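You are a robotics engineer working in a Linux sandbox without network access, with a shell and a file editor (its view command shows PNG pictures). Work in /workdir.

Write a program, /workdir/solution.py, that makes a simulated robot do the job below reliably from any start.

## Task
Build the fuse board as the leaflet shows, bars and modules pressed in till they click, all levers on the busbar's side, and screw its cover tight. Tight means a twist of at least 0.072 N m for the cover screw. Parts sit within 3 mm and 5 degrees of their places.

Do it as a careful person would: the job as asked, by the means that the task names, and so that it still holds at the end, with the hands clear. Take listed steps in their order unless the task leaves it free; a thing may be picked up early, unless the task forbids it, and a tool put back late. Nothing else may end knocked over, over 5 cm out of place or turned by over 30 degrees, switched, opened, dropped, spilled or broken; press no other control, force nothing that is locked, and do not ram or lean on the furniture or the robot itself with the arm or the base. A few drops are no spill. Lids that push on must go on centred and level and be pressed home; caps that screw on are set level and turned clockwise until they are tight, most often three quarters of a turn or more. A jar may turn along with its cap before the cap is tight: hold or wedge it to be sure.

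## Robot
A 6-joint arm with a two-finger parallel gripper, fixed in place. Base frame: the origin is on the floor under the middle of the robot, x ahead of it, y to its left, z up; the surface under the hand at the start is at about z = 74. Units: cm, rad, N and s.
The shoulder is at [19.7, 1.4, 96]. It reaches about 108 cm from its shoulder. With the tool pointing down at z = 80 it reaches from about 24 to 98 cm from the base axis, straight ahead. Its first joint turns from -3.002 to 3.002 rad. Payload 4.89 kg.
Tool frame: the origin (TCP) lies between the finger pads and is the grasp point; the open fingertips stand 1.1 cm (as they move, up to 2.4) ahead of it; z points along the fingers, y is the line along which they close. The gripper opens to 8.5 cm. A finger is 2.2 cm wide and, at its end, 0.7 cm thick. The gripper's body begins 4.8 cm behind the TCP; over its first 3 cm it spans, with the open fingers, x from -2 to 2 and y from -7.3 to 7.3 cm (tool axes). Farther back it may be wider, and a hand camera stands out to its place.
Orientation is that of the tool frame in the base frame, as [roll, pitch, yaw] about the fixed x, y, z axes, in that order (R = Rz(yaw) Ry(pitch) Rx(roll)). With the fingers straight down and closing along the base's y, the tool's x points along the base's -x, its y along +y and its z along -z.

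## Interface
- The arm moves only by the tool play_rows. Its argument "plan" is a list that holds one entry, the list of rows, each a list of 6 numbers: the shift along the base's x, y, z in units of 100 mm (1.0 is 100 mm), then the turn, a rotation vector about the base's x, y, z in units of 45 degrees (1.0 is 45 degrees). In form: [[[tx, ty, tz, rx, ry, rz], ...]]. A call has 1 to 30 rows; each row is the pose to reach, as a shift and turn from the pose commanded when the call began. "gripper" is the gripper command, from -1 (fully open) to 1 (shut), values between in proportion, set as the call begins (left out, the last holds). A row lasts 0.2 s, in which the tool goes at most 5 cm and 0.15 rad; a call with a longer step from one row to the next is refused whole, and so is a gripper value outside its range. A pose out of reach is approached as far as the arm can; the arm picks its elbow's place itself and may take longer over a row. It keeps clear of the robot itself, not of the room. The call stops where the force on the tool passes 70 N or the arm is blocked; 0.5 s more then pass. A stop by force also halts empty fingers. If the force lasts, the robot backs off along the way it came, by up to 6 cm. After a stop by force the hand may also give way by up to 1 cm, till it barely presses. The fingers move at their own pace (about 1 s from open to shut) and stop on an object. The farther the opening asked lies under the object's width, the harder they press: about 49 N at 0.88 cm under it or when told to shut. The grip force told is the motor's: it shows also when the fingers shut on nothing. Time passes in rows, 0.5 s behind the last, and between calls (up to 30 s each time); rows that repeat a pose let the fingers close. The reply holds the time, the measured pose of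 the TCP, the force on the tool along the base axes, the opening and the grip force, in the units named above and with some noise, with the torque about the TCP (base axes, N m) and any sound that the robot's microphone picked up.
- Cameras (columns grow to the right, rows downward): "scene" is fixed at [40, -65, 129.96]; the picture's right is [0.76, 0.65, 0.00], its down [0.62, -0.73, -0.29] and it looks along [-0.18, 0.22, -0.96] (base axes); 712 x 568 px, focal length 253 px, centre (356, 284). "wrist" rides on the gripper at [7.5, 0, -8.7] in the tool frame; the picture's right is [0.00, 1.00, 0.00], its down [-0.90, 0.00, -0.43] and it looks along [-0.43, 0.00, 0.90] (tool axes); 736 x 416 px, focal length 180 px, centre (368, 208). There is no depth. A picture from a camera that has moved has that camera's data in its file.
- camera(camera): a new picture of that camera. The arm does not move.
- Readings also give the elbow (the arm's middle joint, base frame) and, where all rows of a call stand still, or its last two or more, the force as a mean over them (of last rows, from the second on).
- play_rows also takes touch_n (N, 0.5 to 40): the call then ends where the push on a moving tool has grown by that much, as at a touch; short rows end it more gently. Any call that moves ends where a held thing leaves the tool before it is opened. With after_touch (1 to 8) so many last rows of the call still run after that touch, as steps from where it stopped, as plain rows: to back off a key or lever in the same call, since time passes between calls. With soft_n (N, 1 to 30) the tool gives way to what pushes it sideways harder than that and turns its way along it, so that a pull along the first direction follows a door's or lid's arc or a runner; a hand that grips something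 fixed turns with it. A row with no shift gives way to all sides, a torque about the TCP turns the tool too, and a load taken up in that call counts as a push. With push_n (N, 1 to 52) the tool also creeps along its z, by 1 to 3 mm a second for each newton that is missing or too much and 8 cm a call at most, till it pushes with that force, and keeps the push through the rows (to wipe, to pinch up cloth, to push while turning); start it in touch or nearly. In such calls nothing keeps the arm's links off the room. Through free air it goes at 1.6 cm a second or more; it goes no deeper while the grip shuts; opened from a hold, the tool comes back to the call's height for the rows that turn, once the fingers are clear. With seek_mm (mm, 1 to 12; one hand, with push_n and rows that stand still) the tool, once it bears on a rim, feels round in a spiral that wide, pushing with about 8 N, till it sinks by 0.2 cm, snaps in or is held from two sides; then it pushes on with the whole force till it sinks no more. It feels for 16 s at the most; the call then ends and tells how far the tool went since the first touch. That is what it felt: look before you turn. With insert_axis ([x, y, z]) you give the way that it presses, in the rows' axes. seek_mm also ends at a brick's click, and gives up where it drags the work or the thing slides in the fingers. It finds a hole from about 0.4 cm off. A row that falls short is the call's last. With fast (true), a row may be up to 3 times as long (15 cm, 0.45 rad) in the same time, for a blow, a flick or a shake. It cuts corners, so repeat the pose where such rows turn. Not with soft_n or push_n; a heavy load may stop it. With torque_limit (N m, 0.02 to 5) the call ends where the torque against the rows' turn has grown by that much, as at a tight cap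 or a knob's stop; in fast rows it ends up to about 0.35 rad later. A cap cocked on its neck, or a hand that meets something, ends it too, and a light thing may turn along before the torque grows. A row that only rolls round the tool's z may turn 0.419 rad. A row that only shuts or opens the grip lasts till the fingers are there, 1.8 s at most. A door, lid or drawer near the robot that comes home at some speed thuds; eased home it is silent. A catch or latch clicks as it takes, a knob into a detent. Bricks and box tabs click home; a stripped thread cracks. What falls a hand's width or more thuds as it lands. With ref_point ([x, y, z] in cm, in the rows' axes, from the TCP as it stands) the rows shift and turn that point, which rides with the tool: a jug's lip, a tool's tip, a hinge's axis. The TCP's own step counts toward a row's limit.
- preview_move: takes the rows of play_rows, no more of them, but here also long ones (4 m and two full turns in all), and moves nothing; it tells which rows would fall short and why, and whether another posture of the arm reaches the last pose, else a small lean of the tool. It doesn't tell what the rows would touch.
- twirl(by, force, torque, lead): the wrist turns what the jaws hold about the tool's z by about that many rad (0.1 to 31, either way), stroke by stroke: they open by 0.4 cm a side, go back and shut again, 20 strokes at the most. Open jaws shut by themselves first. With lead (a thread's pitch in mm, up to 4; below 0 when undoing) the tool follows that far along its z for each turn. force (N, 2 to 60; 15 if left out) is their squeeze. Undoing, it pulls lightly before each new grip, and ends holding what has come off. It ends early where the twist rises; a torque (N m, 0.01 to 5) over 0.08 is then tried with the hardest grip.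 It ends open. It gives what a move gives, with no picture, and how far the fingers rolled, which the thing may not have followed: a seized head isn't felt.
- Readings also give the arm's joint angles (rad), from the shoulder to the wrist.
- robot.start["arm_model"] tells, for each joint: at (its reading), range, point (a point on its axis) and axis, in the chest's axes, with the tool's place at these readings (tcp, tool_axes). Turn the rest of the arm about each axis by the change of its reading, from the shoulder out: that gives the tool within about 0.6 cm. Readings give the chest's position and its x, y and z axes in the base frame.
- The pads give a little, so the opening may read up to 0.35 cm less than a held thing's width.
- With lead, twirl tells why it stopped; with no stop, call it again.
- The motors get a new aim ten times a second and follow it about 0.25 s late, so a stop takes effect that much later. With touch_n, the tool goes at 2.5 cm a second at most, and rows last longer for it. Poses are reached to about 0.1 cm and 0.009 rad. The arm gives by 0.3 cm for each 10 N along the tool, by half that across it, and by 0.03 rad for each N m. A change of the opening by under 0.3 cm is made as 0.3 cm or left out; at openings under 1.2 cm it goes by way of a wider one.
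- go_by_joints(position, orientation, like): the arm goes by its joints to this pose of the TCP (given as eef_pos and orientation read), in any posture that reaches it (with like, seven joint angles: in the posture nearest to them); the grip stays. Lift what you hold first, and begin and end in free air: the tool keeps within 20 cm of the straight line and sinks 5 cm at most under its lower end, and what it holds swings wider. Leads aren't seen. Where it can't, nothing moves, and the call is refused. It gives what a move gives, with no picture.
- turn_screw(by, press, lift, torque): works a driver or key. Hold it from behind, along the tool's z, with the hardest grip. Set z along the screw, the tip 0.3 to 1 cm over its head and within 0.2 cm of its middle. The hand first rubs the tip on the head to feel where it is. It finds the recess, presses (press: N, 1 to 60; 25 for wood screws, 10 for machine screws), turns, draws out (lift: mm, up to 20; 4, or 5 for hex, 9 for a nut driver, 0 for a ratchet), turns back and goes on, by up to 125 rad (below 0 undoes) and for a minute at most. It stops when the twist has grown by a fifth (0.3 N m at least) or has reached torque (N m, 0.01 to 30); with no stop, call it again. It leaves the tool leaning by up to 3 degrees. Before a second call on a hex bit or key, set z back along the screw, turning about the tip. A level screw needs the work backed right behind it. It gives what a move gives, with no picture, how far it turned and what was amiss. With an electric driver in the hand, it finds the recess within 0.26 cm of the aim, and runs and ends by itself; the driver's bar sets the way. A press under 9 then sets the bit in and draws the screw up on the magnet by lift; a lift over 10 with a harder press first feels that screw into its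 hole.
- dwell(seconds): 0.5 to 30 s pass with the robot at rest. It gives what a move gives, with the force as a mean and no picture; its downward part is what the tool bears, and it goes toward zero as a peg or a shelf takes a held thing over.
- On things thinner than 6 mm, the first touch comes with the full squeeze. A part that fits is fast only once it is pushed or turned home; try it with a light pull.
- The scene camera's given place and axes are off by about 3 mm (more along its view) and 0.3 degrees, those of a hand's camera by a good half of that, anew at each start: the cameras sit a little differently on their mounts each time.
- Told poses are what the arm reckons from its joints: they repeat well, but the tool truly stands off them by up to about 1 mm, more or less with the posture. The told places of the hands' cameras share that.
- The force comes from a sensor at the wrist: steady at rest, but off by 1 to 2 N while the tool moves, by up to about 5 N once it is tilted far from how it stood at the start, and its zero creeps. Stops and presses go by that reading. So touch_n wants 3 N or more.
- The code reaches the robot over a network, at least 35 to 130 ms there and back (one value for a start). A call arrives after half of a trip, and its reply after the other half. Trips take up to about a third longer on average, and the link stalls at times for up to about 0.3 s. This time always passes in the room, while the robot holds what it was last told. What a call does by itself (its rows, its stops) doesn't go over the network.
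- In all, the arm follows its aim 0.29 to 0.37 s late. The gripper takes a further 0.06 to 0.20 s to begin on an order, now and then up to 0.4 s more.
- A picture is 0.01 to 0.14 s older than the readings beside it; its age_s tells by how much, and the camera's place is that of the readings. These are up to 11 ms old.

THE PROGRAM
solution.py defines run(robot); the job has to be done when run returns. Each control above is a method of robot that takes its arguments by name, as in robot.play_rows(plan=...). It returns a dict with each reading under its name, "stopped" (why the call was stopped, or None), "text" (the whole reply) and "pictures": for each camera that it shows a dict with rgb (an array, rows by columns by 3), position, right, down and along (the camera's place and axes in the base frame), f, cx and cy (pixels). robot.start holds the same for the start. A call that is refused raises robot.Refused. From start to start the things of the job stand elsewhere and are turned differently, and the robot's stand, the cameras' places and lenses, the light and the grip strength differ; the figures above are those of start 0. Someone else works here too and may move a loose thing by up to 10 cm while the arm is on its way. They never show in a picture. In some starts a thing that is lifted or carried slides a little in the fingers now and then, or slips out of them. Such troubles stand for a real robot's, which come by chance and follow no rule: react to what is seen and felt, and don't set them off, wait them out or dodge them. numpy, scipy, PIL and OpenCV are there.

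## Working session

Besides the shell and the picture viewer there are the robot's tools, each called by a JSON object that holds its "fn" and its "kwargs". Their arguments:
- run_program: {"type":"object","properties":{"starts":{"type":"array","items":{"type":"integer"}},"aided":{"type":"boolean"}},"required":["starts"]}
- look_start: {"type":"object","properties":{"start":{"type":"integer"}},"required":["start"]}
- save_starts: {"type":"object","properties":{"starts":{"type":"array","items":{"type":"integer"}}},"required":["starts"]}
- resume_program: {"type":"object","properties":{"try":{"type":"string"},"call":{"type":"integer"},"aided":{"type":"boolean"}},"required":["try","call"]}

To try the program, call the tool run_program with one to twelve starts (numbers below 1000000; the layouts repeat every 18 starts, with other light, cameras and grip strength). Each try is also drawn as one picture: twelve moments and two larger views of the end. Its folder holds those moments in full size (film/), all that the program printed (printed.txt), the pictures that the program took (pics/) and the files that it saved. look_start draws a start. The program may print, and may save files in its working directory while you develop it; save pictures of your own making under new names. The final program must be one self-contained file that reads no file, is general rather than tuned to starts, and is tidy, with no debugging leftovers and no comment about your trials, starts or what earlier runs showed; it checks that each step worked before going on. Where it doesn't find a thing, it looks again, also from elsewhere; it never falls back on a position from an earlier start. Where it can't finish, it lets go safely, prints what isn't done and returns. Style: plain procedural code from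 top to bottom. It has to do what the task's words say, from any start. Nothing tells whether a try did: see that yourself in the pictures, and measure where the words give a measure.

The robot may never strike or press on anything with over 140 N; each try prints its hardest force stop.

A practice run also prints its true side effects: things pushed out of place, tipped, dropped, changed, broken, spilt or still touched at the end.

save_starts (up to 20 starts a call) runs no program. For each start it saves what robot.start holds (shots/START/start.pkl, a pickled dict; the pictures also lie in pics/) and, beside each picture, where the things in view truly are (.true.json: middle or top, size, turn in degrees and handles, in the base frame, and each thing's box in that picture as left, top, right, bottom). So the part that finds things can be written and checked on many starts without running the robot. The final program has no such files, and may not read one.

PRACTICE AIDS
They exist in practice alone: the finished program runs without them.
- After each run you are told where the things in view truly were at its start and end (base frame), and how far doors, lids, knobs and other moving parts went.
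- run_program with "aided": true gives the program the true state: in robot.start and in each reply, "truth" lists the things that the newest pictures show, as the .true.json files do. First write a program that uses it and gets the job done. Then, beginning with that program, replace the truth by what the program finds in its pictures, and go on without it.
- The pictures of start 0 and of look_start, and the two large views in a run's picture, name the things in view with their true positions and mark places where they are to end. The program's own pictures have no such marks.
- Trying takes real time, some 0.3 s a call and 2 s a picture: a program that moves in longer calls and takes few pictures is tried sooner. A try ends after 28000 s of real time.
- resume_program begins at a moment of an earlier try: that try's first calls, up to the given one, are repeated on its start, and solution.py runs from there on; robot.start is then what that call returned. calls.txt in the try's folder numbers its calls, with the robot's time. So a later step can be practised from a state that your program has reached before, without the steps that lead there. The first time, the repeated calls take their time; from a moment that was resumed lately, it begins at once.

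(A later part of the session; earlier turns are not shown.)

```bash
cd /workdir && sed -n '/^def repeats/,/^def screw_in/p' src/d_vision.py; sed -n '/^def search/,/^def [a-z_]*(/p' src/d_vision.py; grep -n "^def " src/d_vision.py | tr '\n' ' ' | cut -c1-1500
```

```text
def repeats(kind, T):
    """Whether the thing, seen from above, has a row of like edges along its length."""
    return abs(T[2, 0]) < 0.5 if kind is BUSBAR else kind in (EARTH_BAR, NEUTRAL_BAR) and T[2, 2] > 0.5


def best_along(kind, T, view, others):
    """Of the fits along a bar's length, gives the one whose blocks, as flat colours, explain the view best."""
    reach = 4.5 if kind is BUSBAR else 3.0
    margin = (reach + 0.3, 0.1, 0.1)
    window = project(view, corners_of(solids([kind.points.min(0) - margin, kind.points.max(0) + margin], T))[0])
    rows, columns = np.nonzero(footprints([window], 0, view.weight.shape[::-1], 1) & (view.weight > 0))
    rows, columns = rows[::1 + len(rows) // 2500], columns[::1 + len(rows) // 2500]
    red, green, blue = np.log(view.rgb[rows, columns].T + 15)

    def explained(S):
        far, index = first_hit(eye_of(view)[:3, 3], rays(view, columns, rows), moved(S, kind.boxes))
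        labels = np.where(np.isinf(far), 0, index + 1)
        return sum((np.bincount(labels, tone) ** 2 / np.maximum(np.bincount(labels), 1)).sum() for tone in (red - green, blue - green, green / 3))

    return max((fit(kind, T @ shift(x), [view], others)[0] for x in np.arange(-reach, reach + 0.1, 0.3)), key=explained)


def right_way_up(T, views, others):
    """A cable entry's pose, or the same upside down, whichever has its two pale spots where the views show them: nearer to its top."""
    angles = np.arange(0, 2 * np.pi, 0.3)
    rim, ways = (np.stack([np.cos(a), 0 * a, np.sin(a)], 1) for a in (angles, angles + np.pi / 2))
    spots = Record(points=np.vstack([0.75 * rim + (x, y, 1.9) for x in (-1, 1) for y in (-0.69, 0.69)]), ways=np.tile(ways, (4, 1)),
                   boxes=ENTRY.boxes, middle=ENTRY.middle)
    return max((T, T @ shift(z=3.4) @ spin(1, 180)), key=lambda S: edge_profiles(spots, S, views, others, 1)[0].max(1).sum())


def register(kind, starts, views, others, slack):
    """The best fit within about slack of any of these poses, and the share of its edges that the views bear out."""
    return max((fit(kind, S, views, others) for T in starts for S in (T, align(kind, T, views, others, slack))), key=lambda f: f[1])


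def screw_in(view, place, others):
def search(kind, rest, views, low, high, count, others):
    """The poses between two corners of the bench where the thing's pattern suits the views best."""
    grain, groups, maps = kind.grain, pattern(kind, rest), {}
    edge = int(kind.radius / grain) + 6
    columns, rows = np.int32((high - low) / grain)
    for group in groups:
        group[:, 2] = np.round(group[:, 2] / grain) * grain
        for height, colour in set(map(tuple, group[:, 2:])) - set(maps):
            maps[height, colour] = plan_view(views, int(colour), np.r_[low - edge * grain, world.bench + height],
                                             (columns + 2 * edge, rows + 2 * edge), grain)
    free = cv2.dilate(footprints([world.outline], low, (columns, rows), grain), None, iterations=int((kind is not SCREW) / grain))
    free &= ~footprints(corners_of(others[others[:, 2] < world.bench + 8]), low, (columns, rows), grain)
    found = []
    for half_turn in (0, 180):
        best, best_yaw = np.zeros((2, rows, columns), np.float32)
        for yaw in range(half_turn, half_turn + 180, 5):
            means = []
            for group in groups:
                cells = np.int32(np.round(apply(spin(2, yaw), group[:, :3]) / grain)) + edge
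                total = np.zeros_like(best)
                for (i, j, _), key in zip(cells, group[:, 2:]):
                    total += maps[tuple(key)][j:j + rows, i:i + columns]
                means.append(total / len(group))
            score = agreement(kind, means) * free
            best_yaw[score > best] = yaw
            best = np.maximum(best, score)
        for j, i in np.argwhere((best >= cv2.dilate(best, np.ones((9, 9)))) & (best > 0.15)):
            found.append((best[j, i], shift(*(low + grain * np.array([i, j])), world.bench) @ spin(2, best_yaw[j, i]) @ rest))
    return [T for _, T in sorted(found, key=lambda f: -f[0])[:count]]


def in_sight(view, points, boxes):
10:def ramp(values, zero, one): 14:def rays(view, u, v): 20:def eye_of(view): 24:def project(view, points): 29:def sample(image, pixels, how=cv2.INTER_LINEAR): 34:def balance(view): 44:def shades_of(view): 72:def view_of(camera, picture): 89:def plan_view(views, colour, corner, size, grain): 102:def footprints(shapes, low, size, grain): 110:def pattern(kind, rest): 131:def agreement(kind, means): 136:def search(kind, rest, views, low, high, count, others): 167:def in_sight(view, points, boxes): 180:def edge_profiles(kind, T, views, others, reach): 200:def nearest_edges(contrast, reach): 209:def robust_solution(A, miss, weight, scale, doubt): 218:def twisted(T, twist, about=np.zeros(3)): 222:def align(kind, T, views, others, slack, freedom=ON_BENCH): 236:def fit(kind, T, views, others=NO_BOXES, freedom=ON_BENCH, reaches=(2.5, 1.5, 1.5), mount=False): 249:def repeats(kind, T): 254:def best_along(kind, T, view, others): 271:def right_way_up(T, views, others): 280:def register(kind, starts, views, others, slack): 285:def screw_in(view, place, others): 305:def likeness(kind, T, views, others=NO_BOXES):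 
```

```bash
cd /workdir && wc -l src/*.py && cat src/a_head.py src/b_arm.py
```

```text
   144 src/a_head.py
   191 src/b_arm.py
   113 src/c_parts.py
   318 src/d_vision.py
   259 src/e_world.py
   298 src/ee_stray.py
   241 src/f_plan.py
   212 src/g_moves.py
   182 src/h_fit.py
   149 src/i_screw.py
    54 src/z_run.py
  2161 total
"""Builds the fuse board. Lengths are in cm; poses are 4 x 4 matrices in the base frame."""
from functools import lru_cache
from itertools import takewhile

import cv2
import numpy as np
from numpy.lib.stride_tricks import sliding_window_view
from scipy.ndimage import distance_transform_edt, gaussian_filter1d
from scipy.spatial.transform import Rotation

UP = np.array([0.0, 0.0, 1.0])
AXES = np.eye(3)
NO_BOXES = np.zeros((0, 15))


class Record:
    """A few named values."""

    def __init__(self, **values):
        self.__dict__.update(values)


class Trouble(Exception):
    """A step did not work out."""


arm, world = Record(), Record()


# ---------------------------------------------------------------- geometry

def pose(turn=AXES, place=(0, 0, 0)):
    T = np.eye(4)
    T[:3, :3], T[:3, 3] = turn, place
    return T


def shift(x=0.0, y=0.0, z=0.0):
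    return pose(place=(x, y, z))


def spin(axis, degrees):
    c, s = np.cos(np.radians(degrees)), np.sin(np.radians(degrees))
    i, j = (axis + 1) % 3, (axis + 2) % 3
    T = np.eye(4)
    T[i, i], T[i, j], T[j, i], T[j, j] = c, -s, s, c
    return T


def inverse(T):
    return pose(T[:3, :3].T, -T[:3, :3].T @ T[:3, 3])


def apply(T, points):
    return np.asarray(points, float) @ T[:3, :3].T + T[:3, 3]


def unit(v):
    return np.asarray(v, float) / np.linalg.norm(v)


def rotation_vector(R):
    return Rotation.from_matrix(R).as_rotvec()


def rotation_matrix(v):
    return Rotation.from_rotvec(v).as_matrix()


def degrees_between(A, B):
    return np.degrees(np.linalg.norm(rotation_vector(A[:3, :3] @ B[:3, :3].T)))


def distance(A, B):
    return np.linalg.norm(A[:3, 3] - B[:3, 3])


def raised(T, height):
    return shift(z=height) @ T


def swung(T, centre, degrees):
    """T turned about the upright line through the centre."""
    return pose(place=centre) @ spin(2, degrees) @ pose(place=-centre) @ T


def heading(v):
    return np.degrees(np.arctan2(v[1], v[0]))


def solids(bounds, T=np.eye(4)):
    """Boxes given by their two corners, as rows of centre, half size and axes, placed at T."""
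    bounds = np.asarray(bounds, float).reshape(-1, 2, 3)
    axes = np.tile(T[:3, :3].ravel(), (len(bounds), 1))
    return np.hstack([apply(T, bounds.mean(1)), abs(bounds[:, 1] - bounds[:, 0]) / 2, axes])


def moved(T, boxes):
    axes = T[:3, :3] @ boxes[:, 6:].reshape(-1, 3, 3)
    return np.hstack([apply(T, boxes[:, :3]), boxes[:, 3:6], axes.reshape(-1, 9)])


def extent(boxes):
    """Half size of each box along the base axes."""
    return (abs(boxes[:, 6:].reshape(-1, 3, 3)) * boxes[:, None, 3:6]).sum(2)


def corners_of(boxes):
    signs = np.indices((2, 2, 2)).reshape(3, -1).T * 2 - 1
    return boxes[:, None, :3] + signs * boxes[:, None, 3:6] @ boxes[:, 6:].reshape(-1, 3, 3).transpose(0, 2, 1)


def lowest(boxes):
    return (boxes[:, 2] - extent(boxes)[:, 2]).min()


def gap(A, B, most=3.0):
    """The least distance between two sets of boxes, by separating axes; below 0 where they overlap."""
    if not len(A) or not len(B):
        return most
    apart = abs(A[:, None, :3] - B[None, :, :3]) - extent(A)[:, None] - extent(B)[None]
    i, j = np.nonzero(apart.max(2) < most)
    if not len(i):
        return most
    a, b = A[i, 6:].reshape(-1, 3, 3), B[j, 6:].reshape(-1, 3, 3)
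    ea, eb = a.transpose(0, 2, 1), b.transpose(0, 2, 1)
    axes = np.concatenate([ea, eb, np.cross(ea[:, :, None], eb[:, None]).reshape(-1, 9, 3)], 1)
    length = np.linalg.norm(axes, axis=2)
    room = abs(axes @ (A[i, :3] - B[j, :3])[:, :, None]) - abs(axes @ a) @ A[i, 3:6, None] - abs(axes @ b) @ B[j, 3:6, None]
    room = np.where(length > 0.05, room[:, :, 0] / np.maximum(length, 0.05), -np.inf)
    return min(most, room.max(1).min())


def first_hit(starts, ways, boxes, skin=0.0):
    """For each ray, after how many lengths of its way it enters a box, and which box that is."""
    if not len(boxes):
        return np.full(len(ways), np.inf), np.zeros(len(ways), int)
    axes = boxes[:, 6:].reshape(-1, 3, 3).transpose(0, 2, 1)
    start = (axes @ np.atleast_2d(starts).T - axes @ boxes[:, :3, None]).astype(np.float32)
    pace = 1 / ((axes @ ways.T).astype(np.float32) + np.float32(1e-9))
    middle, spread = -start * pace, (boxes[:, 3:6, None] + skin).astype(np.float32) * abs(pace)
    enter, leave = (middle - spread).max(1), (middle + spread).min(1)
    enter[(enter >= leave) | (leave <= 0)] = np.inf
    return enter.min(0), enter.argmin(0)

# ---------------------------------------------------------------- the arm and its hand

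UPPER_ARM, FOREARM, WRIST_SIDE, WRIST_OUT, TOOL_LENGTH = 42.5, 39.2, 13.4, 10.0, 24.2
JOINT_LOW = np.array([-1.84, -1.6, 0.22, -1.1, 0.22, -2.98])
JOINT_HIGH = np.array([2.9, 1.9, 2.75, 4.7, 2.45, 2.98])
FLIP = np.diag([-1.0, 1.0, -1.0])
FULL_OPENING, NEARLY_SHUT = 8.52, 0.35
PAD = 1.1
SPRING = 0.03
CAMERA = np.array([7.5, 0.0, -8.7])


def joints_for(T):
    """The six joint angles that put the tool at T (one pose or many), the elbow up; the arm is straight where T is too far."""
    x, y, z = np.moveaxis(T[..., :3, 3] - TOOL_LENGTH * T[..., :3, 2] - arm.base, -1, 0)
    out = np.sqrt(np.maximum(x ** 2 + y ** 2 - WRIST_SIDE ** 2, 1.0))
    q1 = np.arctan2(y, x) - np.arctan2(WRIST_SIDE, out)
    R = np.moveaxis(T[..., :3, :3] @ FLIP, (-2, -1), (0, 1))
    ahead, aside = np.cos(q1) * R[0] + np.sin(q1) * R[1], np.cos(q1) * R[1] - np.sin(q1) * R[0]
    pitch, roll, q6 = np.arctan2(ahead[2], R[2, 2]), -np.arcsin(np.clip(aside[2], -1, 1)), -np.arctan2(aside[0], aside[1])
    out, high = out - WRIST_OUT * np.cos(pitch), z + WRIST_OUT * np.sin(pitch)
    q3 = np.arccos(np.clip((out ** 2 + high ** 2 - UPPER_ARM ** 2 - FOREARM ** 2) / (2 * UPPER_ARM * FOREARM), -1, 1))
    q2 = np.arctan2(out, high) - np.arctan2(FOREARM * np.sin(q3), UPPER_ARM + FOREARM * np.cos(q3))
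    return np.stack([q1, q2, q3, q2 + q3 - pitch, np.pi / 2 - roll, q6], -1)


def links_at(q):
    """Frames of the forearm's end, of the wrist's middle and of the tool at these joint angles."""
    d = np.degrees(q)
    forearm = (pose(place=arm.base) @ spin(2, d[0]) @ spin(1, d[1]) @ shift(z=UPPER_ARM)
               @ spin(1, d[2]) @ shift(z=FOREARM))
    wrist = forearm @ spin(1, -d[3]) @ shift(y=WRIST_SIDE)
    return forearm, wrist, wrist @ shift(x=WRIST_OUT) @ spin(0, 90 - d[4]) @ pose(FLIP) @ spin(2, d[5]) @ shift(z=TOOL_LENGTH)


def reachable(T):
    q = joints_for(T)
    return ((q > JOINT_LOW) & (q < JOINT_HIGH)).all(-1)


def strain(T):
    """Grows as the joints near their limits or a posture at which the arm has fallen short, and as the tool leans."""
    q = joints_for(T)
    barred = sum(abs(q - posture).max(-1) < 0.4 for posture in arm.barred)
    return np.exp(-3 * np.minimum(q - JOINT_LOW, JOINT_HIGH - q)).sum(-1) + 5 * barred + 1 + T[..., 2, 2]


def fingertip(opening):
    """How far the fingertips stand ahead of the TCP."""
    return np.sqrt(5.715 ** 2 - ((opening - 1.1) / 2) ** 2) - 3.255


def pads(opening):
    y, z = opening / 2, fingertip(opening)
    return solids([[(-PAD, s * y, z - 3.75), (PAD, s * (y + 0.7), z)] for s in (-1, 1)])


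@lru_cache(maxsize=200)
def hand(opening):
    """The gripper's outline in the tool frame."""
    y, z = opening / 2, fingertip(opening)
    bounds = [[(-2, -4.2, -10.3), (2, 4.2, -7)], [(-2, -2.5, -7), (2, 2.5, -4.8)],
              [(-5.7, -1.8, -13.2), (-3, 1.8, -8.4)], [(3, -0.8, -13.6), (7.5, 0.8, -11)]]
    parts = [pads(opening), solids([(-1.75, -1.8, -3.4), (1.75, 1.8, -0.1)], pose(place=CAMERA) @ spin(1, -25.5))]
    parts += [solids([(-3.9, -1.6, -29), (3.9, 1.6, -10.2)], spin(2, a)) for a in (0, 45, 90, 135)]
    for s in (-1, 1):
        bounds += [[(-0.8, s * y, z - 3.9), (0.8, s * (y + 1.25), z - 0.6)]]
        knuckle, elbow = (y + 2.2, z - 5.0), (5.9 + 0.6 * min(opening / 4, 1), -7.0 - 0.31 * opening)
        for start, end, half_x, half in (((1.3, -7.8), (y + 0.75, z - 4.3), 2.0, 0.6), (knuckle, elbow, 1.3, 0.85),
                                         ((y + 0.8, z - 4.7), knuckle, 1.3, 0.7), ((3.1, -8.4), elbow, 1.0, 0.85)):
            way = np.subtract(end, start) * (s, 1)
            along = shift(0, s * start[0], start[1]) @ spin(0, heading(way))
            parts.append(solids([(-half_x, -half, -half), (half_x, np.linalg.norm(way) + half, half)], along))
    return np.vstack(parts + [solids(bounds)])


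def arm_outline(T):
    forearm, wrist, _ = links_at(joints_for(T))
    return np.vstack([solids([(-4, -5.5, -FOREARM), (4, 7, 4)], forearm), solids([(-5.5, -7, -4), (14, 4, 4)], wrist)])


def tool_down(place, camera_heading):
    """The tool pointing straight down, with its camera on the side given in degrees."""
    return pose(place=place) @ spin(2, camera_heading + 180) @ pose(FLIP)


def note(reply):
    arm.reply = reply
    arm.at = pose(Rotation.from_euler("xyz", reply["orientation"]).as_matrix(), reply["eef_pos"])
    arm.opening = reply["gripper_width"]
    arm.force = np.array(reply.get("mean force", reply["contact_force"]))
    arm.heard += " ".join(line for line in reply["text"].splitlines() if line.startswith("heard"))


def play(poses, **options):
    """Moves the tool through the poses, one to a row. Returns whether it got to the last one."""
    for first in range(0, len(poses), 30):
        part = poses[first:first + 30]
        rows = [np.r_[(T[:3, 3] - arm.aim[:3, 3]) / 10, rotation_vector(T[:3, :3] @ arm.aim[:3, :3].T) / (np.pi / 4)].tolist()
                for T in part]
        try:
            note(arm.robot.play_rows(plan=[rows], **options))
        except arm.robot.Refused as refusal:
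            raise Trouble(f"a move was refused: {refusal}")
        if arm.reply["stopped"] or "out of reach" in arm.reply["text"]:
            arm.aim = arm.at
            if arm.held and "left the tool" in str(arm.reply["stopped"]):
                arm.slipped = True
                check_hold()
            return False
        arm.aim = part[-1]
    return True


def line(A, B, step=4.0):
    way, turn = B[:3, 3] - A[:3, 3], rotation_vector(B[:3, :3] @ A[:3, :3].T)
    count = max(1, int(np.ceil(max(np.linalg.norm(way) / step, np.linalg.norm(turn) / 0.12))))
    return [pose(rotation_matrix(turn * k / count) @ A[:3, :3], A[:3, 3] + way * k / count) for k in range(1, count + 1)]


def glide(T, step=4.0):
    return play(line(arm.aim, T, step) + [T])


def settle(T):
    """Brings the tool to T in free air. The arm moves in steps of 1 mm and half a degree; a greater miss is taken out."""
    for _ in range(3):
        glide(T, 1.0)
        if abs(arm.at - T)[:3, 3].max() < 0.085 and np.degrees(abs(rotation_vector(arm.at[:3, :3] @ T[:3, :3].T))).max() < 0.35:
            return
        arm.aim = arm.at


def feel(T, newtons=5.0, step=0.4):
    """Moves slowly to T. Returns whether the tool touched something on its way."""
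    start = arm.aim[:3, 3]
    if play(line(arm.aim, T, step), touch_n=newtons):
        return False
    if "row's line" in arm.reply["text"]:
        way = unit(T[:3, 3] - start)
        arm.aim = pose(T[:3, :3], start + way * (way @ (arm.at[:3, 3] - start)))
    return True


def set_opening(opening, rows=1):
    play([arm.aim] * rows, gripper=float(np.clip(1 - 2 * opening / FULL_OPENING, -1, 1)))


def grasping_outline():
    """The hand with what it holds, in the tool frame."""
    return np.vstack([hand(arm.opening), arm.load])


def above(T, outline, level):
    """T raised till the outline, given in the tool frame, and the wrist are over the level."""
    return raised(T, max(0.0, level - min(lowest(moved(T, outline)), lowest(arm_outline(T)))))


def hover(T):
    """T raised till the hand and its load pass over everything."""
    return above(T, grasping_outline(), free_level())


def route(A, B):
    """Poses from A up over everything, across by the joints, and down to B."""
    outline, level = grasping_outline(), free_level()
    tall = np.vstack([NO_BOXES] + [moved(t.pose, t.kind.bulk) for t in world.things if t.kind is LEAFLET])

    def inside(T):
        for _ in range(20):
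            if joints_for(T)[2] > JOINT_LOW[2] and gap(np.vstack([moved(T, outline), arm_outline(T)]), tall) >= 3:
                break
            T = shift(*1.5 * unit((arm.base - T[:3, 3]) * (1, 1, 0))) @ T
        return T

    first, last = above(A, outline, level), above(B, outline, level)
    start, end = joints_for(first), joints_for(last)
    count = int(np.ceil(abs(end - start).max() / 0.1))
    corners = [inside(above(links_at(start + (end - start) * k / count)[2], outline, level)) for k in range(1, count)]
    poses = []
    for corner in [first, first] + corners + [last, last, B]:
        poses += line(poses[-1] if poses else A, corner)
    return poses


def travel(T):
    """Takes the tool and its load to T by way of free air."""
    if not play(route(arm.aim, T)):
        arm.barred += [joints_for(T)]
        raise Trouble("the arm was stopped on its way: " + str(arm.reply["stopped"] or "out of reach"))
```

```bash
cd /workdir && cat src/f_plan.py
```

```text
# ---------------------------------------------------------------- choosing grasps and places

TRANSFER_COST = 3.0
DRIVER_LEAN = 31


def add_grasp(kind, T, width, cost, final, lean, grope=False):
    """Lists a tool pose in the thing's frame as a grasp, with the rests in which it keeps the hand off the bench."""
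    opening = min(width + 1.6, FULL_OPENING)
    if gap(moved(T, hand(opening)), kind.bulk) < 0.05:
        return
    rests = [-(rest @ T)[2, 2] > np.cos(np.radians(lean + 0.5))
             and all(lowest(moved(rest @ T, hand(w)[:2])) > 0 and lowest(moved(rest @ T, hand(w)[2:])) > 0.25 for w in (width, opening))
             and lowest(moved(rest @ T, hand(width)[2:7])) > 0.8 for rest in kind.rests]
    if any(rests):
        kind.grasps.append(Record(pose=T, width=width, cost=cost, final=final, rests=rests, grope=grope))


def add_grasps(kind, axis, width, centre, angles=range(0, 360, 15), floor=None, cost=0.0, final=False, lean=66):
    """Grasps that close along one of the thing's axes on the centre, coming from the angles given about that axis.
    The fingertips stop short of the bench in each rest, and of the floor, a height on the thing."""
    for angle in angles:
        back = spin(axis, angle)[:3, 1 if axis == 2 else 2]
        limits = [(rest[2, :3], 0.15 - rest[2, 3]) for rest in kind.rests if rest[2, :3] @ back > 0.3] + [(UP, floor)] * bool(floor)
        for y in (AXES[axis], -AXES[axis]):
            x, tip = np.cross(back, y), centre - 0.9 * back
            for up, level in limits:
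                tip = tip + up * max(0, level + PAD * abs(x @ up) - tip @ up)
            T = pose(np.column_stack([x, y, -back]), tip + back * fingertip(width))
            add_grasp(kind, T, width, cost + final * abs(angle) / 15, final, lean)


def list_grasps():
    """All the ways in which each kind of thing may be held. The final ones are those that can fit it."""
    for kind in (MAIN_SWITCH, LEAKAGE_SWITCH, ORANGE_BREAKER, BLUE_BREAKER, GREEN_BREAKER, BLANK):
        width = 2 * kind.bulk[0, 3]
        for aside in (0,) if width > 2 else (-0.5, 0.5) if kind is BLANK else (-0.5,):
            add_grasps(kind, 1, 4.44, (aside, 0, 5.9), [0], 5.0, final=True)
        add_grasps(kind, 1, 4.44, (0, 0, 4.0 if kind is BLANK else 5.6), floor=None if kind is BLANK else 4.85)
        add_grasps(kind, 0, width, (0, 0, 4.5))
        for end in (-3.5, 3.5) * (kind is not BLANK):
            add_grasps(kind, 2, 4.68, (0, end + np.sign(end) * 0.3, 2.34), cost=1.0)
    add_grasps(BLANK, 2, 6.47, (0, 0, 3.715), cost=1.0)
    for kind in (EARTH_BAR, NEUTRAL_BAR):
        add_grasps(kind, 1, 0.9, (0, 0, 2.45), [0], 1.55, final=True)
        add_grasps(kind, 0, 8.0, (0, 0, 0.9), cost=0.5)
        add_grasps(kind, 1, 1.2, (0, 0, 0.9))
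        for along in (-2.5, 0, 2.5):
            add_grasps(kind, 2, 2.4, (along, 0, 1.2), cost=0.2 * abs(along))
    add_grasps(BUSBAR, 1, 1.2, (0, 0, 1.6), [0], 0.75, final=True, lean=90)
    for along in (-4.5, 0.9, 4.5):
        add_grasps(BUSBAR, 1, 1.2, (along, 0, 0.9), cost=0.2 * abs(along))
        add_grasps(BUSBAR, 2, 2.6, (along, 0, 1.3), cost=0.2 * abs(along))
    add_grasps(ENTRY, 1, 1.38, (0, 0, 2.5), [0], 1.6, final=True)
    add_grasps(ENTRY, 1, 1.38, (0, 0, 1.9))
    add_grasps(ENTRY, 0, 4.6, (0, 0, 1.7))
    add_grasps(COVER, 1, 6.62, (0, 0, 2.0), range(-45, 46, 15), 1.3, final=True)
    add_grasps(DRIVER, 1, 3.26, (0, 0, 15.0), range(-135, -44, 15))
    add_grasps(DRIVER, 1, 3.26, (0, 0, 16.2), [-DRIVER_LEAN], final=True)
    lying = SCREW.rests[0]
    for lean, turn in [(61, 180), (64, 180)] + [(lean, turn) for lean in (0, 30, -30, 45) for turn in (0, 180)]:
        corner = shift(lying[0, 3], 0, 0.04) @ spin(2, turn) @ spin(1, -lean) @ spin(0, 180)
        T = inverse(lying) @ corner @ shift(PAD * np.sign(lean), 0, -fingertip(0.8))
        add_grasp(SCREW, T, 0.8, abs(lean - 64) / 4 * (lean > 50), lean > 50, 66, grope=True)


def spots_for(thing, shun):
    """The roomiest free places on the bench, away from a point to shun if there is one, and a cost for each. A screw is best seen on clean wood."""
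    low, size = arm.base[:2] + MAP_CORNER, MAP_SIZE
    x, y = np.meshgrid(np.arange(size[0]) + low[0], np.arange(size[1]) + low[1])
    room = distance_transform_edt(footprints(corners_of(obstacles(thing)), low, size, 1.0) == 0)
    inside, radius = distance_transform_edt(footprints([world.outline], low, size, 1.0)), np.hypot(x - arm.base[0], y - arm.base[1])
    cost = 0.15 * np.maximum(12 - room, 0) + 0.15 * np.maximum(12 - inside, 0) + 0.03 * abs(radius - 66)
    cost += (thing.kind is SCREW) * np.minimum(30 * cv2.blur(world.smears, (5, 5)), 2)
    cost[(room < 2.5) | (inside < 5) | (radius > 90)] = np.inf
    if shun is not None:
        cost[np.hypot(x - shun[0], y - shun[1]) < 18] = np.inf
    spots = []
    while len(spots) < 24 and np.isfinite(cost.min()):
        best = np.unravel_index(cost.argmin(), cost.shape)
        spots.append((shift(x[best], y[best], world.bench), cost[best]))
        cost[np.hypot(x - x[best], y - y[best]) < 5.5] = np.inf
    return spots


def rest_of(thing):
    return int(np.argmax([rest[2, :3] @ thing.pose[2, :3] for rest in thing.kind.rests]))


def room_for_hand(T, width, others):
    """The clearance of the hand and arm at T, and the opening that the fingers have room for."""
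    links = np.vstack([arm_outline(T), arm_outline(above(T, hand(width), world.bench + world.headroom))])
    room = min(gap(moved(T, hand(width)), others), gap(links, others) - 1, lowest(links) - world.bench - 1)
    for opening in np.minimum(width + np.array([1.6, 0.9, 0.6 if width < 1 else 0.9]), FULL_OPENING):
        opened = gap(moved(T, hand(opening)), others)
        if opened > 0.5:
            break
    return min(room, opened), opening


def room_for_thing(kind, T, others):
    boxes = moved(T, kind.bulk)
    return min(gap(boxes, others), *[cv2.pointPolygonTest(world.outline, tuple(p), True) - 1 for p in boxes[:, :2]])


def plan(thing, goals=(), fitting=False, shun=None, without=None):
    """The first transfer of the cheapest way to bring a thing to one of the goals, setting it down and taking it anew as needed.
    Without goals, any free place away from the point to shun will do. Gives None if there is no way."""
    kind, others = thing.kind, obstacles(thing, without)
    usable, final = np.array([g.rests for g in kind.grasps]).T, np.array([g.final for g in kind.grasps])
    rows = [(thing.pose, usable[rest_of(thing)], 0.0)] + [(T, final if fitting else usable[0], 0.0) for T in goals]
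    rows += [(spot @ spin(2, yaw) @ rest, usable[k], price) for spot, price in spots_for(thing, shun)
             for k, rest in enumerate(kind.rests) for yaw in range(0, 360, 15) if goals or k == rest_of(thing)]
    places, allowed, prices = map(np.array, zip(*rows))
    tools = places[:, None] @ np.array([g.pose for g in kind.grasps])
    lifted = tools.copy()
    lifted[..., 2, 3] += np.maximum(world.bench + world.headroom + 1 - places[:, 2:3, 3], 4)
    cost = strain(tools) + prices[:, None] / 2 + [g.cost for g in kind.grasps] + world.whim * world.dice.random(allowed.shape)
    cost[~(allowed & reachable(tools) & reachable(lifted))] = np.inf
    ends, openings = np.arange(1, 1 + len(goals) if goals else len(places)), {}
    while True:
        to_go = np.full(len(places), np.inf)
        to_go[ends] = 0
        for _ in range(4):
            holding = (cost + to_go[:, None]).min(0)
            to_go = np.minimum(to_go, (cost + holding).min(1) + TRANSFER_COST)
        if np.isinf(to_go[0]):
            return None
        path, place = [], 0
        while to_go[place] > 0:
            grasp = (cost[place] + holding).argmin()
            path += [(place, grasp), (place := (cost[:, grasp] + to_go).argmin(), grasp)]
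        unchecked = [pair for pair in path if pair not in openings]
        if not unchecked:
            return Record(grasp=kind.grasps[path[0][1]], opening=openings[path[0]], place=places[path[1][0]],
                                   release=openings[path[1]], last=len(path) == 2)
        for place, grasp in unchecked:
            room, openings[place, grasp] = room_for_hand(tools[place, grasp], kind.grasps[grasp].width, others)
            if fitting and place in ends:
                cost[place, grasp] += np.inf if room < 0.1 else 0
            else:
                cost[place, grasp] += np.inf if room < 0.3 else 1.2 * max(0, 1.5 - room)
            if place > len(goals) and room_for_thing(kind, places[place], others) < 1.5:
                cost[place] = np.inf


def pinches(thing):
    """The tool poses whose pads would meet two opposite faces of a thing as it lies, each with a cost and the thing's width there."""
    boxes, middle, grain = moved(thing.pose, thing.kind.bulk), middle_of(thing), 0.2
    line_up, found = np.arange(-thing.kind.radius - 2, thing.kind.radius + 3.6, grain), []
    for y in thing.pose[:3, :3].T[abs(thing.pose[2, :3]) < 0.8]:
        for angle in range(-60, 61, 15):
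            back = rotation_matrix(y * np.radians(angle)) @ unit(UP - y[2] * y)
            plane = middle + line_up[:, None, None] * np.cross(back, y) + line_up[:, None] * back
            faces = [40 - first_hit((plane + 40 * way).reshape(-1, 3), np.tile(-way, (plane.size // 3, 1)), boxes)[0] for way in (y, -y)]
            faces = sliding_window_view(np.reshape(faces, (2, *plane.shape[:2])), (11, 18), (1, 2))[:, ::2, ::2]
            reach = faces.max((3, 4))
            area = (faces > reach[..., None, None] - 0.1).all(0).sum((2, 3)) * grain ** 2
            for i, j in np.argwhere((area > 0.2) & (reach.sum(0) < 8.1)):
                width, tip = reach[:, i, j].sum(), plane[2 * i + 5, 2 * j] - grain / 2 * back + y * (reach[0, i, j] - reach[1, i, j]) / 2
                cost = 1 / area[i, j] + 0.25 * np.linalg.norm((tip + back - middle)[:2])
                found += [(cost, width, pose(np.column_stack([np.cross(back, way), way, -back]), tip + fingertip(width) * back)) for way in (y, -y)]
    return found


def way_in(T):
    """The steepest direction in the plane of the pads."""
    return unit(UP - T[2, 1] * T[:3, 1])


def room_to_pinch(thing, T, width, others):
    """The clearance of the hand on its way in to a pinch, and the opening that suits it best."""
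    body, rooms = moved(thing.pose, thing.kind.bulk), []
    for spare in np.minimum((1.8, 1.1, 0.7, 0.45), FULL_OPENING - width):
        room = min(spare / 2, lowest(moved(T, hand(width))) - world.bench + 0.2, gap(moved(T, hand(width)), others, 1.0))
        for far in (0, 1.5, 3):
            outline = moved(shift(*far * way_in(T)) @ T, hand(width + spare))
            room = min(room, gap(outline, others, 1.0), gap(outline, body, 1.0) + 0.1) if room > -0.1 else room
        rooms.append((room, width + spare))
    return max(rooms)


def ways_to_lay(thing, T, opening):
    """The rests in which a thing held by the tool pose T can be laid on the bench; if there is none, the way it lies now."""
    kind, outline = thing.kind, moved(inverse(thing.pose) @ T, hand(opening))
    rests = [rest for rest in kind.rests if (rest @ inverse(thing.pose) @ T)[2, 2] < -0.4
             and lowest(moved(rest, outline[:2])) > -0.3 and lowest(moved(rest, outline[2:])) > 0.2]
    as_it_is = pose(thing.pose[:3, :3]) @ pose(place=-kind.middle)
    return rests or [raised(as_it_is, -lowest(moved(as_it_is, np.vstack([kind.bulk, outline]))))], bool(rests)


def place_to_lay(thing, T, opening):
    """A free place on the bench for a thing held by the tool pose T; None if there is none."""
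    grasp, others = inverse(thing.pose) @ T, obstacles(thing)
    choices = [(price, spot @ spin(2, yaw) @ rest) for rest in ways_to_lay(thing, T, opening)[0]
               for spot, price in spots_for(thing, None) for yaw in range(0, 360, 30)]
    for _, place in sorted(choices, key=lambda c: c[0] + strain(c[1] @ grasp)):
        if reachable(place @ grasp) and reachable(raised(place @ grasp, world.headroom + 1)):
            if room_for_thing(thing.kind, place, others) > 2 and room_for_hand(place @ grasp, opening, others)[0] > 0.5:
                return place
    return None


def reachable_from_above(T):
    return reachable(T) and reachable(raised(T, max(4, world.bench + world.headroom + 3 - T[2, 3])))


def best_pinch(thing, others):
    """The best way to take a thing as it lies, with its cost, which is infinite if there is no way."""
    best = Record(cost=np.inf)
    choices = [(cost + strain(T) + world.whim * world.dice.random(), round(width, 2), T) for cost, width, T in pinches(thing)]
    for cost, width, T in sorted(choices, key=lambda c: c[0]):
        if cost < best.cost and gap(moved(T, pads(width + 0.4)), others, 0.1) > -0.05 and reachable_from_above(T):
            cost += 2.0 * (not ways_to_lay(thing, T, width)[1])
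            if cost < best.cost and gap(arm_outline(T), others) > 1:
                room, opening = room_to_pinch(thing, T, width, others)
                cost += 8 * max(0, 0.5 - room)
                if room > -0.05 and cost < best.cost:
                    best = Record(cost=cost, tool=T, width=width, opening=opening)
    return best


def plan_nudge(thing):
    """A tool pose that sets the fingertips on a thing, the shift that drags it to where it is best taken, and the cost of taking it there."""
    body, others, choices = moved(thing.pose, thing.kind.bulk), obstacles(thing), [Record(cost=np.inf)]
    top = middle_of(thing) + 20 * UP
    top -= min(first_hit(top, -UP[None], body)[0][0], 20) * UP
    tools = [pose(place=top) @ spin(2, side) @ spin(1, lean) @ tool_down(fingertip(NEARLY_SHUT) * UP, turn)
             for lean in (0, 20, 40) for side in range(0, 360 if lean else 1, 45) for turn in range(0, 360, 15)]
    tools = sorted(filter(reachable_from_above, tools), key=strain)
    for side in range(0, 360, 45):
        steps = [shift(*far * spin(2, heading(world.case.pose[:3, 0]) + side)[:2, 0]) for far in (0, 1, 2, 3, 4)]
        steps = list(takewhile(lambda S: gap(moved(raised(S, 0.15), body), others) > min(0, gap(body, others)) - 0.1, steps))
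        for T in tools if len(steps) > 1 else []:
            if all(gap(np.vstack([moved(S @ T, hand(NEARLY_SHUT)), arm_outline(S @ T)]), others) > 0.1 for S in steps):
                after = Record(kind=thing.kind, pose=steps[-1] @ thing.pose)
                choices.append(Record(cost=min(best_pinch(after, others).cost, 30 - len(steps) + 4 * world.dice.random()), tool=T, way=steps[-1]))
                break
    return min(choices, key=lambda choice: choice.cost)
```

```bash
cd /workdir && cat src/g_moves.py
```

```text
# ---------------------------------------------------------------- picking up and setting down

def hold(thing, grip):
    """Notes what the hand holds, if anything, and its pose in the tool frame."""
    arm.held, arm.grip, arm.slipped = thing, grip, False
    arm.load = moved(grip, thing.kind.bulk) if thing else NO_BOXES


def height_over(T):
    return arm.at[2, 3] - T[2, 3]


def squeeze(kind, width):
    """Closes the fingers on a thing as hard as carrying it needs; long things need the most. Returns whether they met anything."""
    step = 0.9 if kind.radius > 7 else 0.4
    for opening in np.arange(width - step, -step, -step):
        set_opening(opening, 3)
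        if arm.reply["grip_force"] > 15:
            break
    return arm.opening > 0.2


def pick(thing, grasp, opening):
    """Takes a thing off the bench, after a last look at it."""
    arm.heard = ""
    set_opening(FULL_OPENING)
    travel(hover(thing.pose @ grasp.pose))
    if not refit(thing, look()):
        raise Trouble(f"the {thing.kind.name} is no longer where it was seen")
    T = thing.pose @ grasp.pose
    set_opening(opening)
    settle(raised(T, height_over(T)))
    if not feel(raised(T, 1.8)):
        settle(raised(T, 1.8))
        if not feel(raised(T, 0.4 * grasp.grope), 4, 0.2) and grasp.grope and feel(raised(T, -0.4), 3, 0.05):
            glide(raised(arm.aim, 0.06))
    if abs(height_over(T)) > 0.35:
        raise Trouble(f"the fingers did not get down beside the {thing.kind.name}")
    x, _, z = np.zeros(3) if grasp.grope else apply(inverse(arm.at), T[:3, 3])
    if not squeeze(thing.kind, grasp.width) or not -0.45 < arm.opening - grasp.width < 0.3:
        set_opening(opening, 2)
        world.screw_shift = min(world.screw_shift + 0.07 * grasp.grope, 0.22)
        raise Trouble(f"the fingers missed the {thing.kind.name}")
    hold(thing, shift(x, 0, z) @ inverse(grasp.pose))
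    if thing.kind is DRIVER and world.home is None:
        world.home = thing.pose
    arm.width, arm.back = arm.opening, Record(place=thing.pose, release=opening, grip=arm.grip)
    glide(raised(arm.aim, 2), 0.5)
    check_hold()


def still_held():
    return arm.held is not None and not arm.slipped and arm.opening > 0.8 * arm.width - 0.2 and arm.reply["grip_force"] > 2


def check_hold():
    if not still_held():
        raise Trouble(f"the {arm.held.kind.name} slipped out of the fingers")


def check_grip(view):
    """Corrects the pose of the held thing in the fingers. A slide is taken for true only if it suits the view much better."""
    check_hold()
    kind, twists = arm.held.kind, np.kron(np.eye(2), arm.at[:3, :3].T)
    if kind in (SCREW, DRIVER):
        return
    T, share = fit(kind, arm.at @ arm.grip, [view], freedom=twists[:2])
    slid, better = fit(kind, align(kind, T, [view], NO_BOXES, 1.0, twists[::2]), [view], freedom=twists[[0, 1, 2, 4]])
    if max(share, better - 0.1) > 0.4:
        hold(arm.held, inverse(arm.at) @ (slid if better > share + 0.2 else T))


def let_go(opening):
    """Takes the load off the fingers, opens them and lifts the hand clear."""
    arm.held.pose = arm.at @ arm.grip
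    hold(None, None)
    play([arm.aim] * 2)
    set_opening(opening, 3)
    glide(raised(arm.aim, 2), 0.5)
    glide(hover(arm.aim))


def put(place, opening, anyway=False):
    """Sets the held thing down on the bench."""
    thing = arm.held
    travel(hover(place @ inverse(arm.grip)))
    check_grip(look())
    T = place @ inverse(arm.grip)
    settle(raised(T, height_over(T)))
    touched = feel(raised(T, 0.8)) or feel(raised(T, -0.6), 3, 0.08)
    check_hold()
    if "out of reach" in arm.reply["text"] or not (anyway or touched and height_over(T) < 0.8):
        raise Trouble(f"the {thing.kind.name} did not come down on the bench")
    glide(raised(arm.aim, 0.05))
    let_go(opening)
    thing.pose = shift(*(thing.pose - place)[:2, 3]) @ place


def set_back():
    """Puts the held thing down where it was taken from."""
    glide(hover(arm.aim), 1.0)
    if arm.held.kind is DRIVER and degrees_between(arm.grip, arm.back.grip) > 5:
        locate(world.case)
        swivel(DRIVER_LEAN)
    put(arm.back.place, arm.back.release, anyway=True)


def pinch(thing, grasp):
    """Grips a thing where it lies, and notes a free place to set it down."""
    T, place = grasp.tool, place_to_lay(thing, grasp.tool, grasp.opening)
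    if place is None:
        raise Trouble(f"there is no free place for the {thing.kind.name}")
    start = shift(*3 * way_in(T)) @ T
    set_opening(grasp.opening)
    travel(hover(start))
    settle(raised(start, height_over(start)))
    if not feel(start):
        settle(start)
        if feel(shift(*-(0.8 if thing.kind is SCREW else 0.2) * way_in(T)) @ T, 3, 0.1):
            glide(raised(arm.aim, 0.06))
    if height_over(T) > 0.7:
        raise Trouble(f"the fingers did not get down beside the {thing.kind.name}")
    if not squeeze(thing.kind, grasp.width):
        set_opening(grasp.opening, 2)
        world.misses, world.gone = world.misses + [middle_of(thing)], world.gone + [thing]
        raise Trouble(f"the fingers missed the {thing.kind.name}")
    hold(thing, inverse(arm.at) @ thing.pose)
    arm.width, arm.back = arm.opening, Record(place=place, release=grasp.opening, grip=arm.grip)


def nudge(thing, drag):
    """Drags a thing a little way with the fingertips, out of a spot where it is hard to take."""
    if np.isinf(drag.cost):
        raise Trouble(f"there is no way to take the {thing.kind.name}")
    set_opening(NEARLY_SHUT)
    travel(raised(drag.tool, 3))
    if feel(raised(drag.tool, -1), 3, 0.1):
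        feel(drag.way @ arm.aim, 10, 0.2)
    glide(raised(arm.aim, 2), 0.5)
    glide(hover(arm.aim))
    thing.pose = raised(drag.way @ thing.pose, 0.15)


def rescue(thing):
    """Brings a thing that the usual grasps can't take to a free place, or at least to a better one."""
    grasp = best_pinch(thing, obstacles(thing))
    doubt = grasp.cost + 30 * (world.whim * world.dice.random() > 0.6)
    if doubt > 8 and (drag := plan_nudge(thing)).cost + 3 <= doubt:
        nudge(thing, drag)
        return
    pinch(thing, grasp)
    glide(raised(arm.aim, 0.2))
    if feel(raised(arm.aim, 3), 10 if thing.kind is COVER else 7, 0.2):
        glide(thing.pose @ inverse(arm.grip), 0.3)
        let_go(grasp.opening)
        raise Trouble(f"the {thing.kind.name} is stuck")
    set_back()


def recover():
    """Gets the hand empty and clear after a trouble, and looks for what has slipped out of it."""
    for _ in range(3):
        try:
            if still_held():
                set_back()
        except Trouble as trouble:
            print(f"Trouble: {trouble}.")
    lost = arm.held
    if still_held():
        feel(raised(arm.at, -30))
    if lost:
        let_go(arm.width + 1.0)
    glide(hover(arm.aim), 1.0)
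    if lost:
        find_again(lost)
    find_the_gone()


def make_room(thing, goals, fitting):
    """Moves a loose part that alone keeps a thing from being taken. Returns whether there was one."""
    place = middle_of(thing)
    parts = [t for t in world.things if t is not thing and t.kind.grasps and t.kind is not DRIVER and not astray(t)]
    for part in sorted(parts, key=lambda t: np.linalg.norm(middle_of(t) - place))[:6]:
        if plan(thing, goals, fitting, without=part):
            locate(part)
            transfer = plan(part, shun=place)
            if transfer:
                pick(part, transfer.grasp, transfer.opening)
                put(transfer.place, transfer.release)
                locate(part)
                return True
    return False


def fetch(thing, goals, fitting):
    """Takes a thing up with a grasp that brings it to one of the goals, turning it over on the way as needed."""
    for _ in range(9):
        locate(thing)
        mark_gone([world.view], middle_of(thing))
        find_the_gone()
        transfer = not astray(thing) and plan(thing, goals, fitting)
        if not transfer:
            if astray(thing) or not make_room(thing, goals, fitting):
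                rescue(thing)
            continue
        pick(thing, transfer.grasp, transfer.opening)
        if transfer.last:
            return transfer
        put(transfer.place, transfer.release)
    raise Trouble(f"the {thing.kind.name} could not be turned the right way")
```

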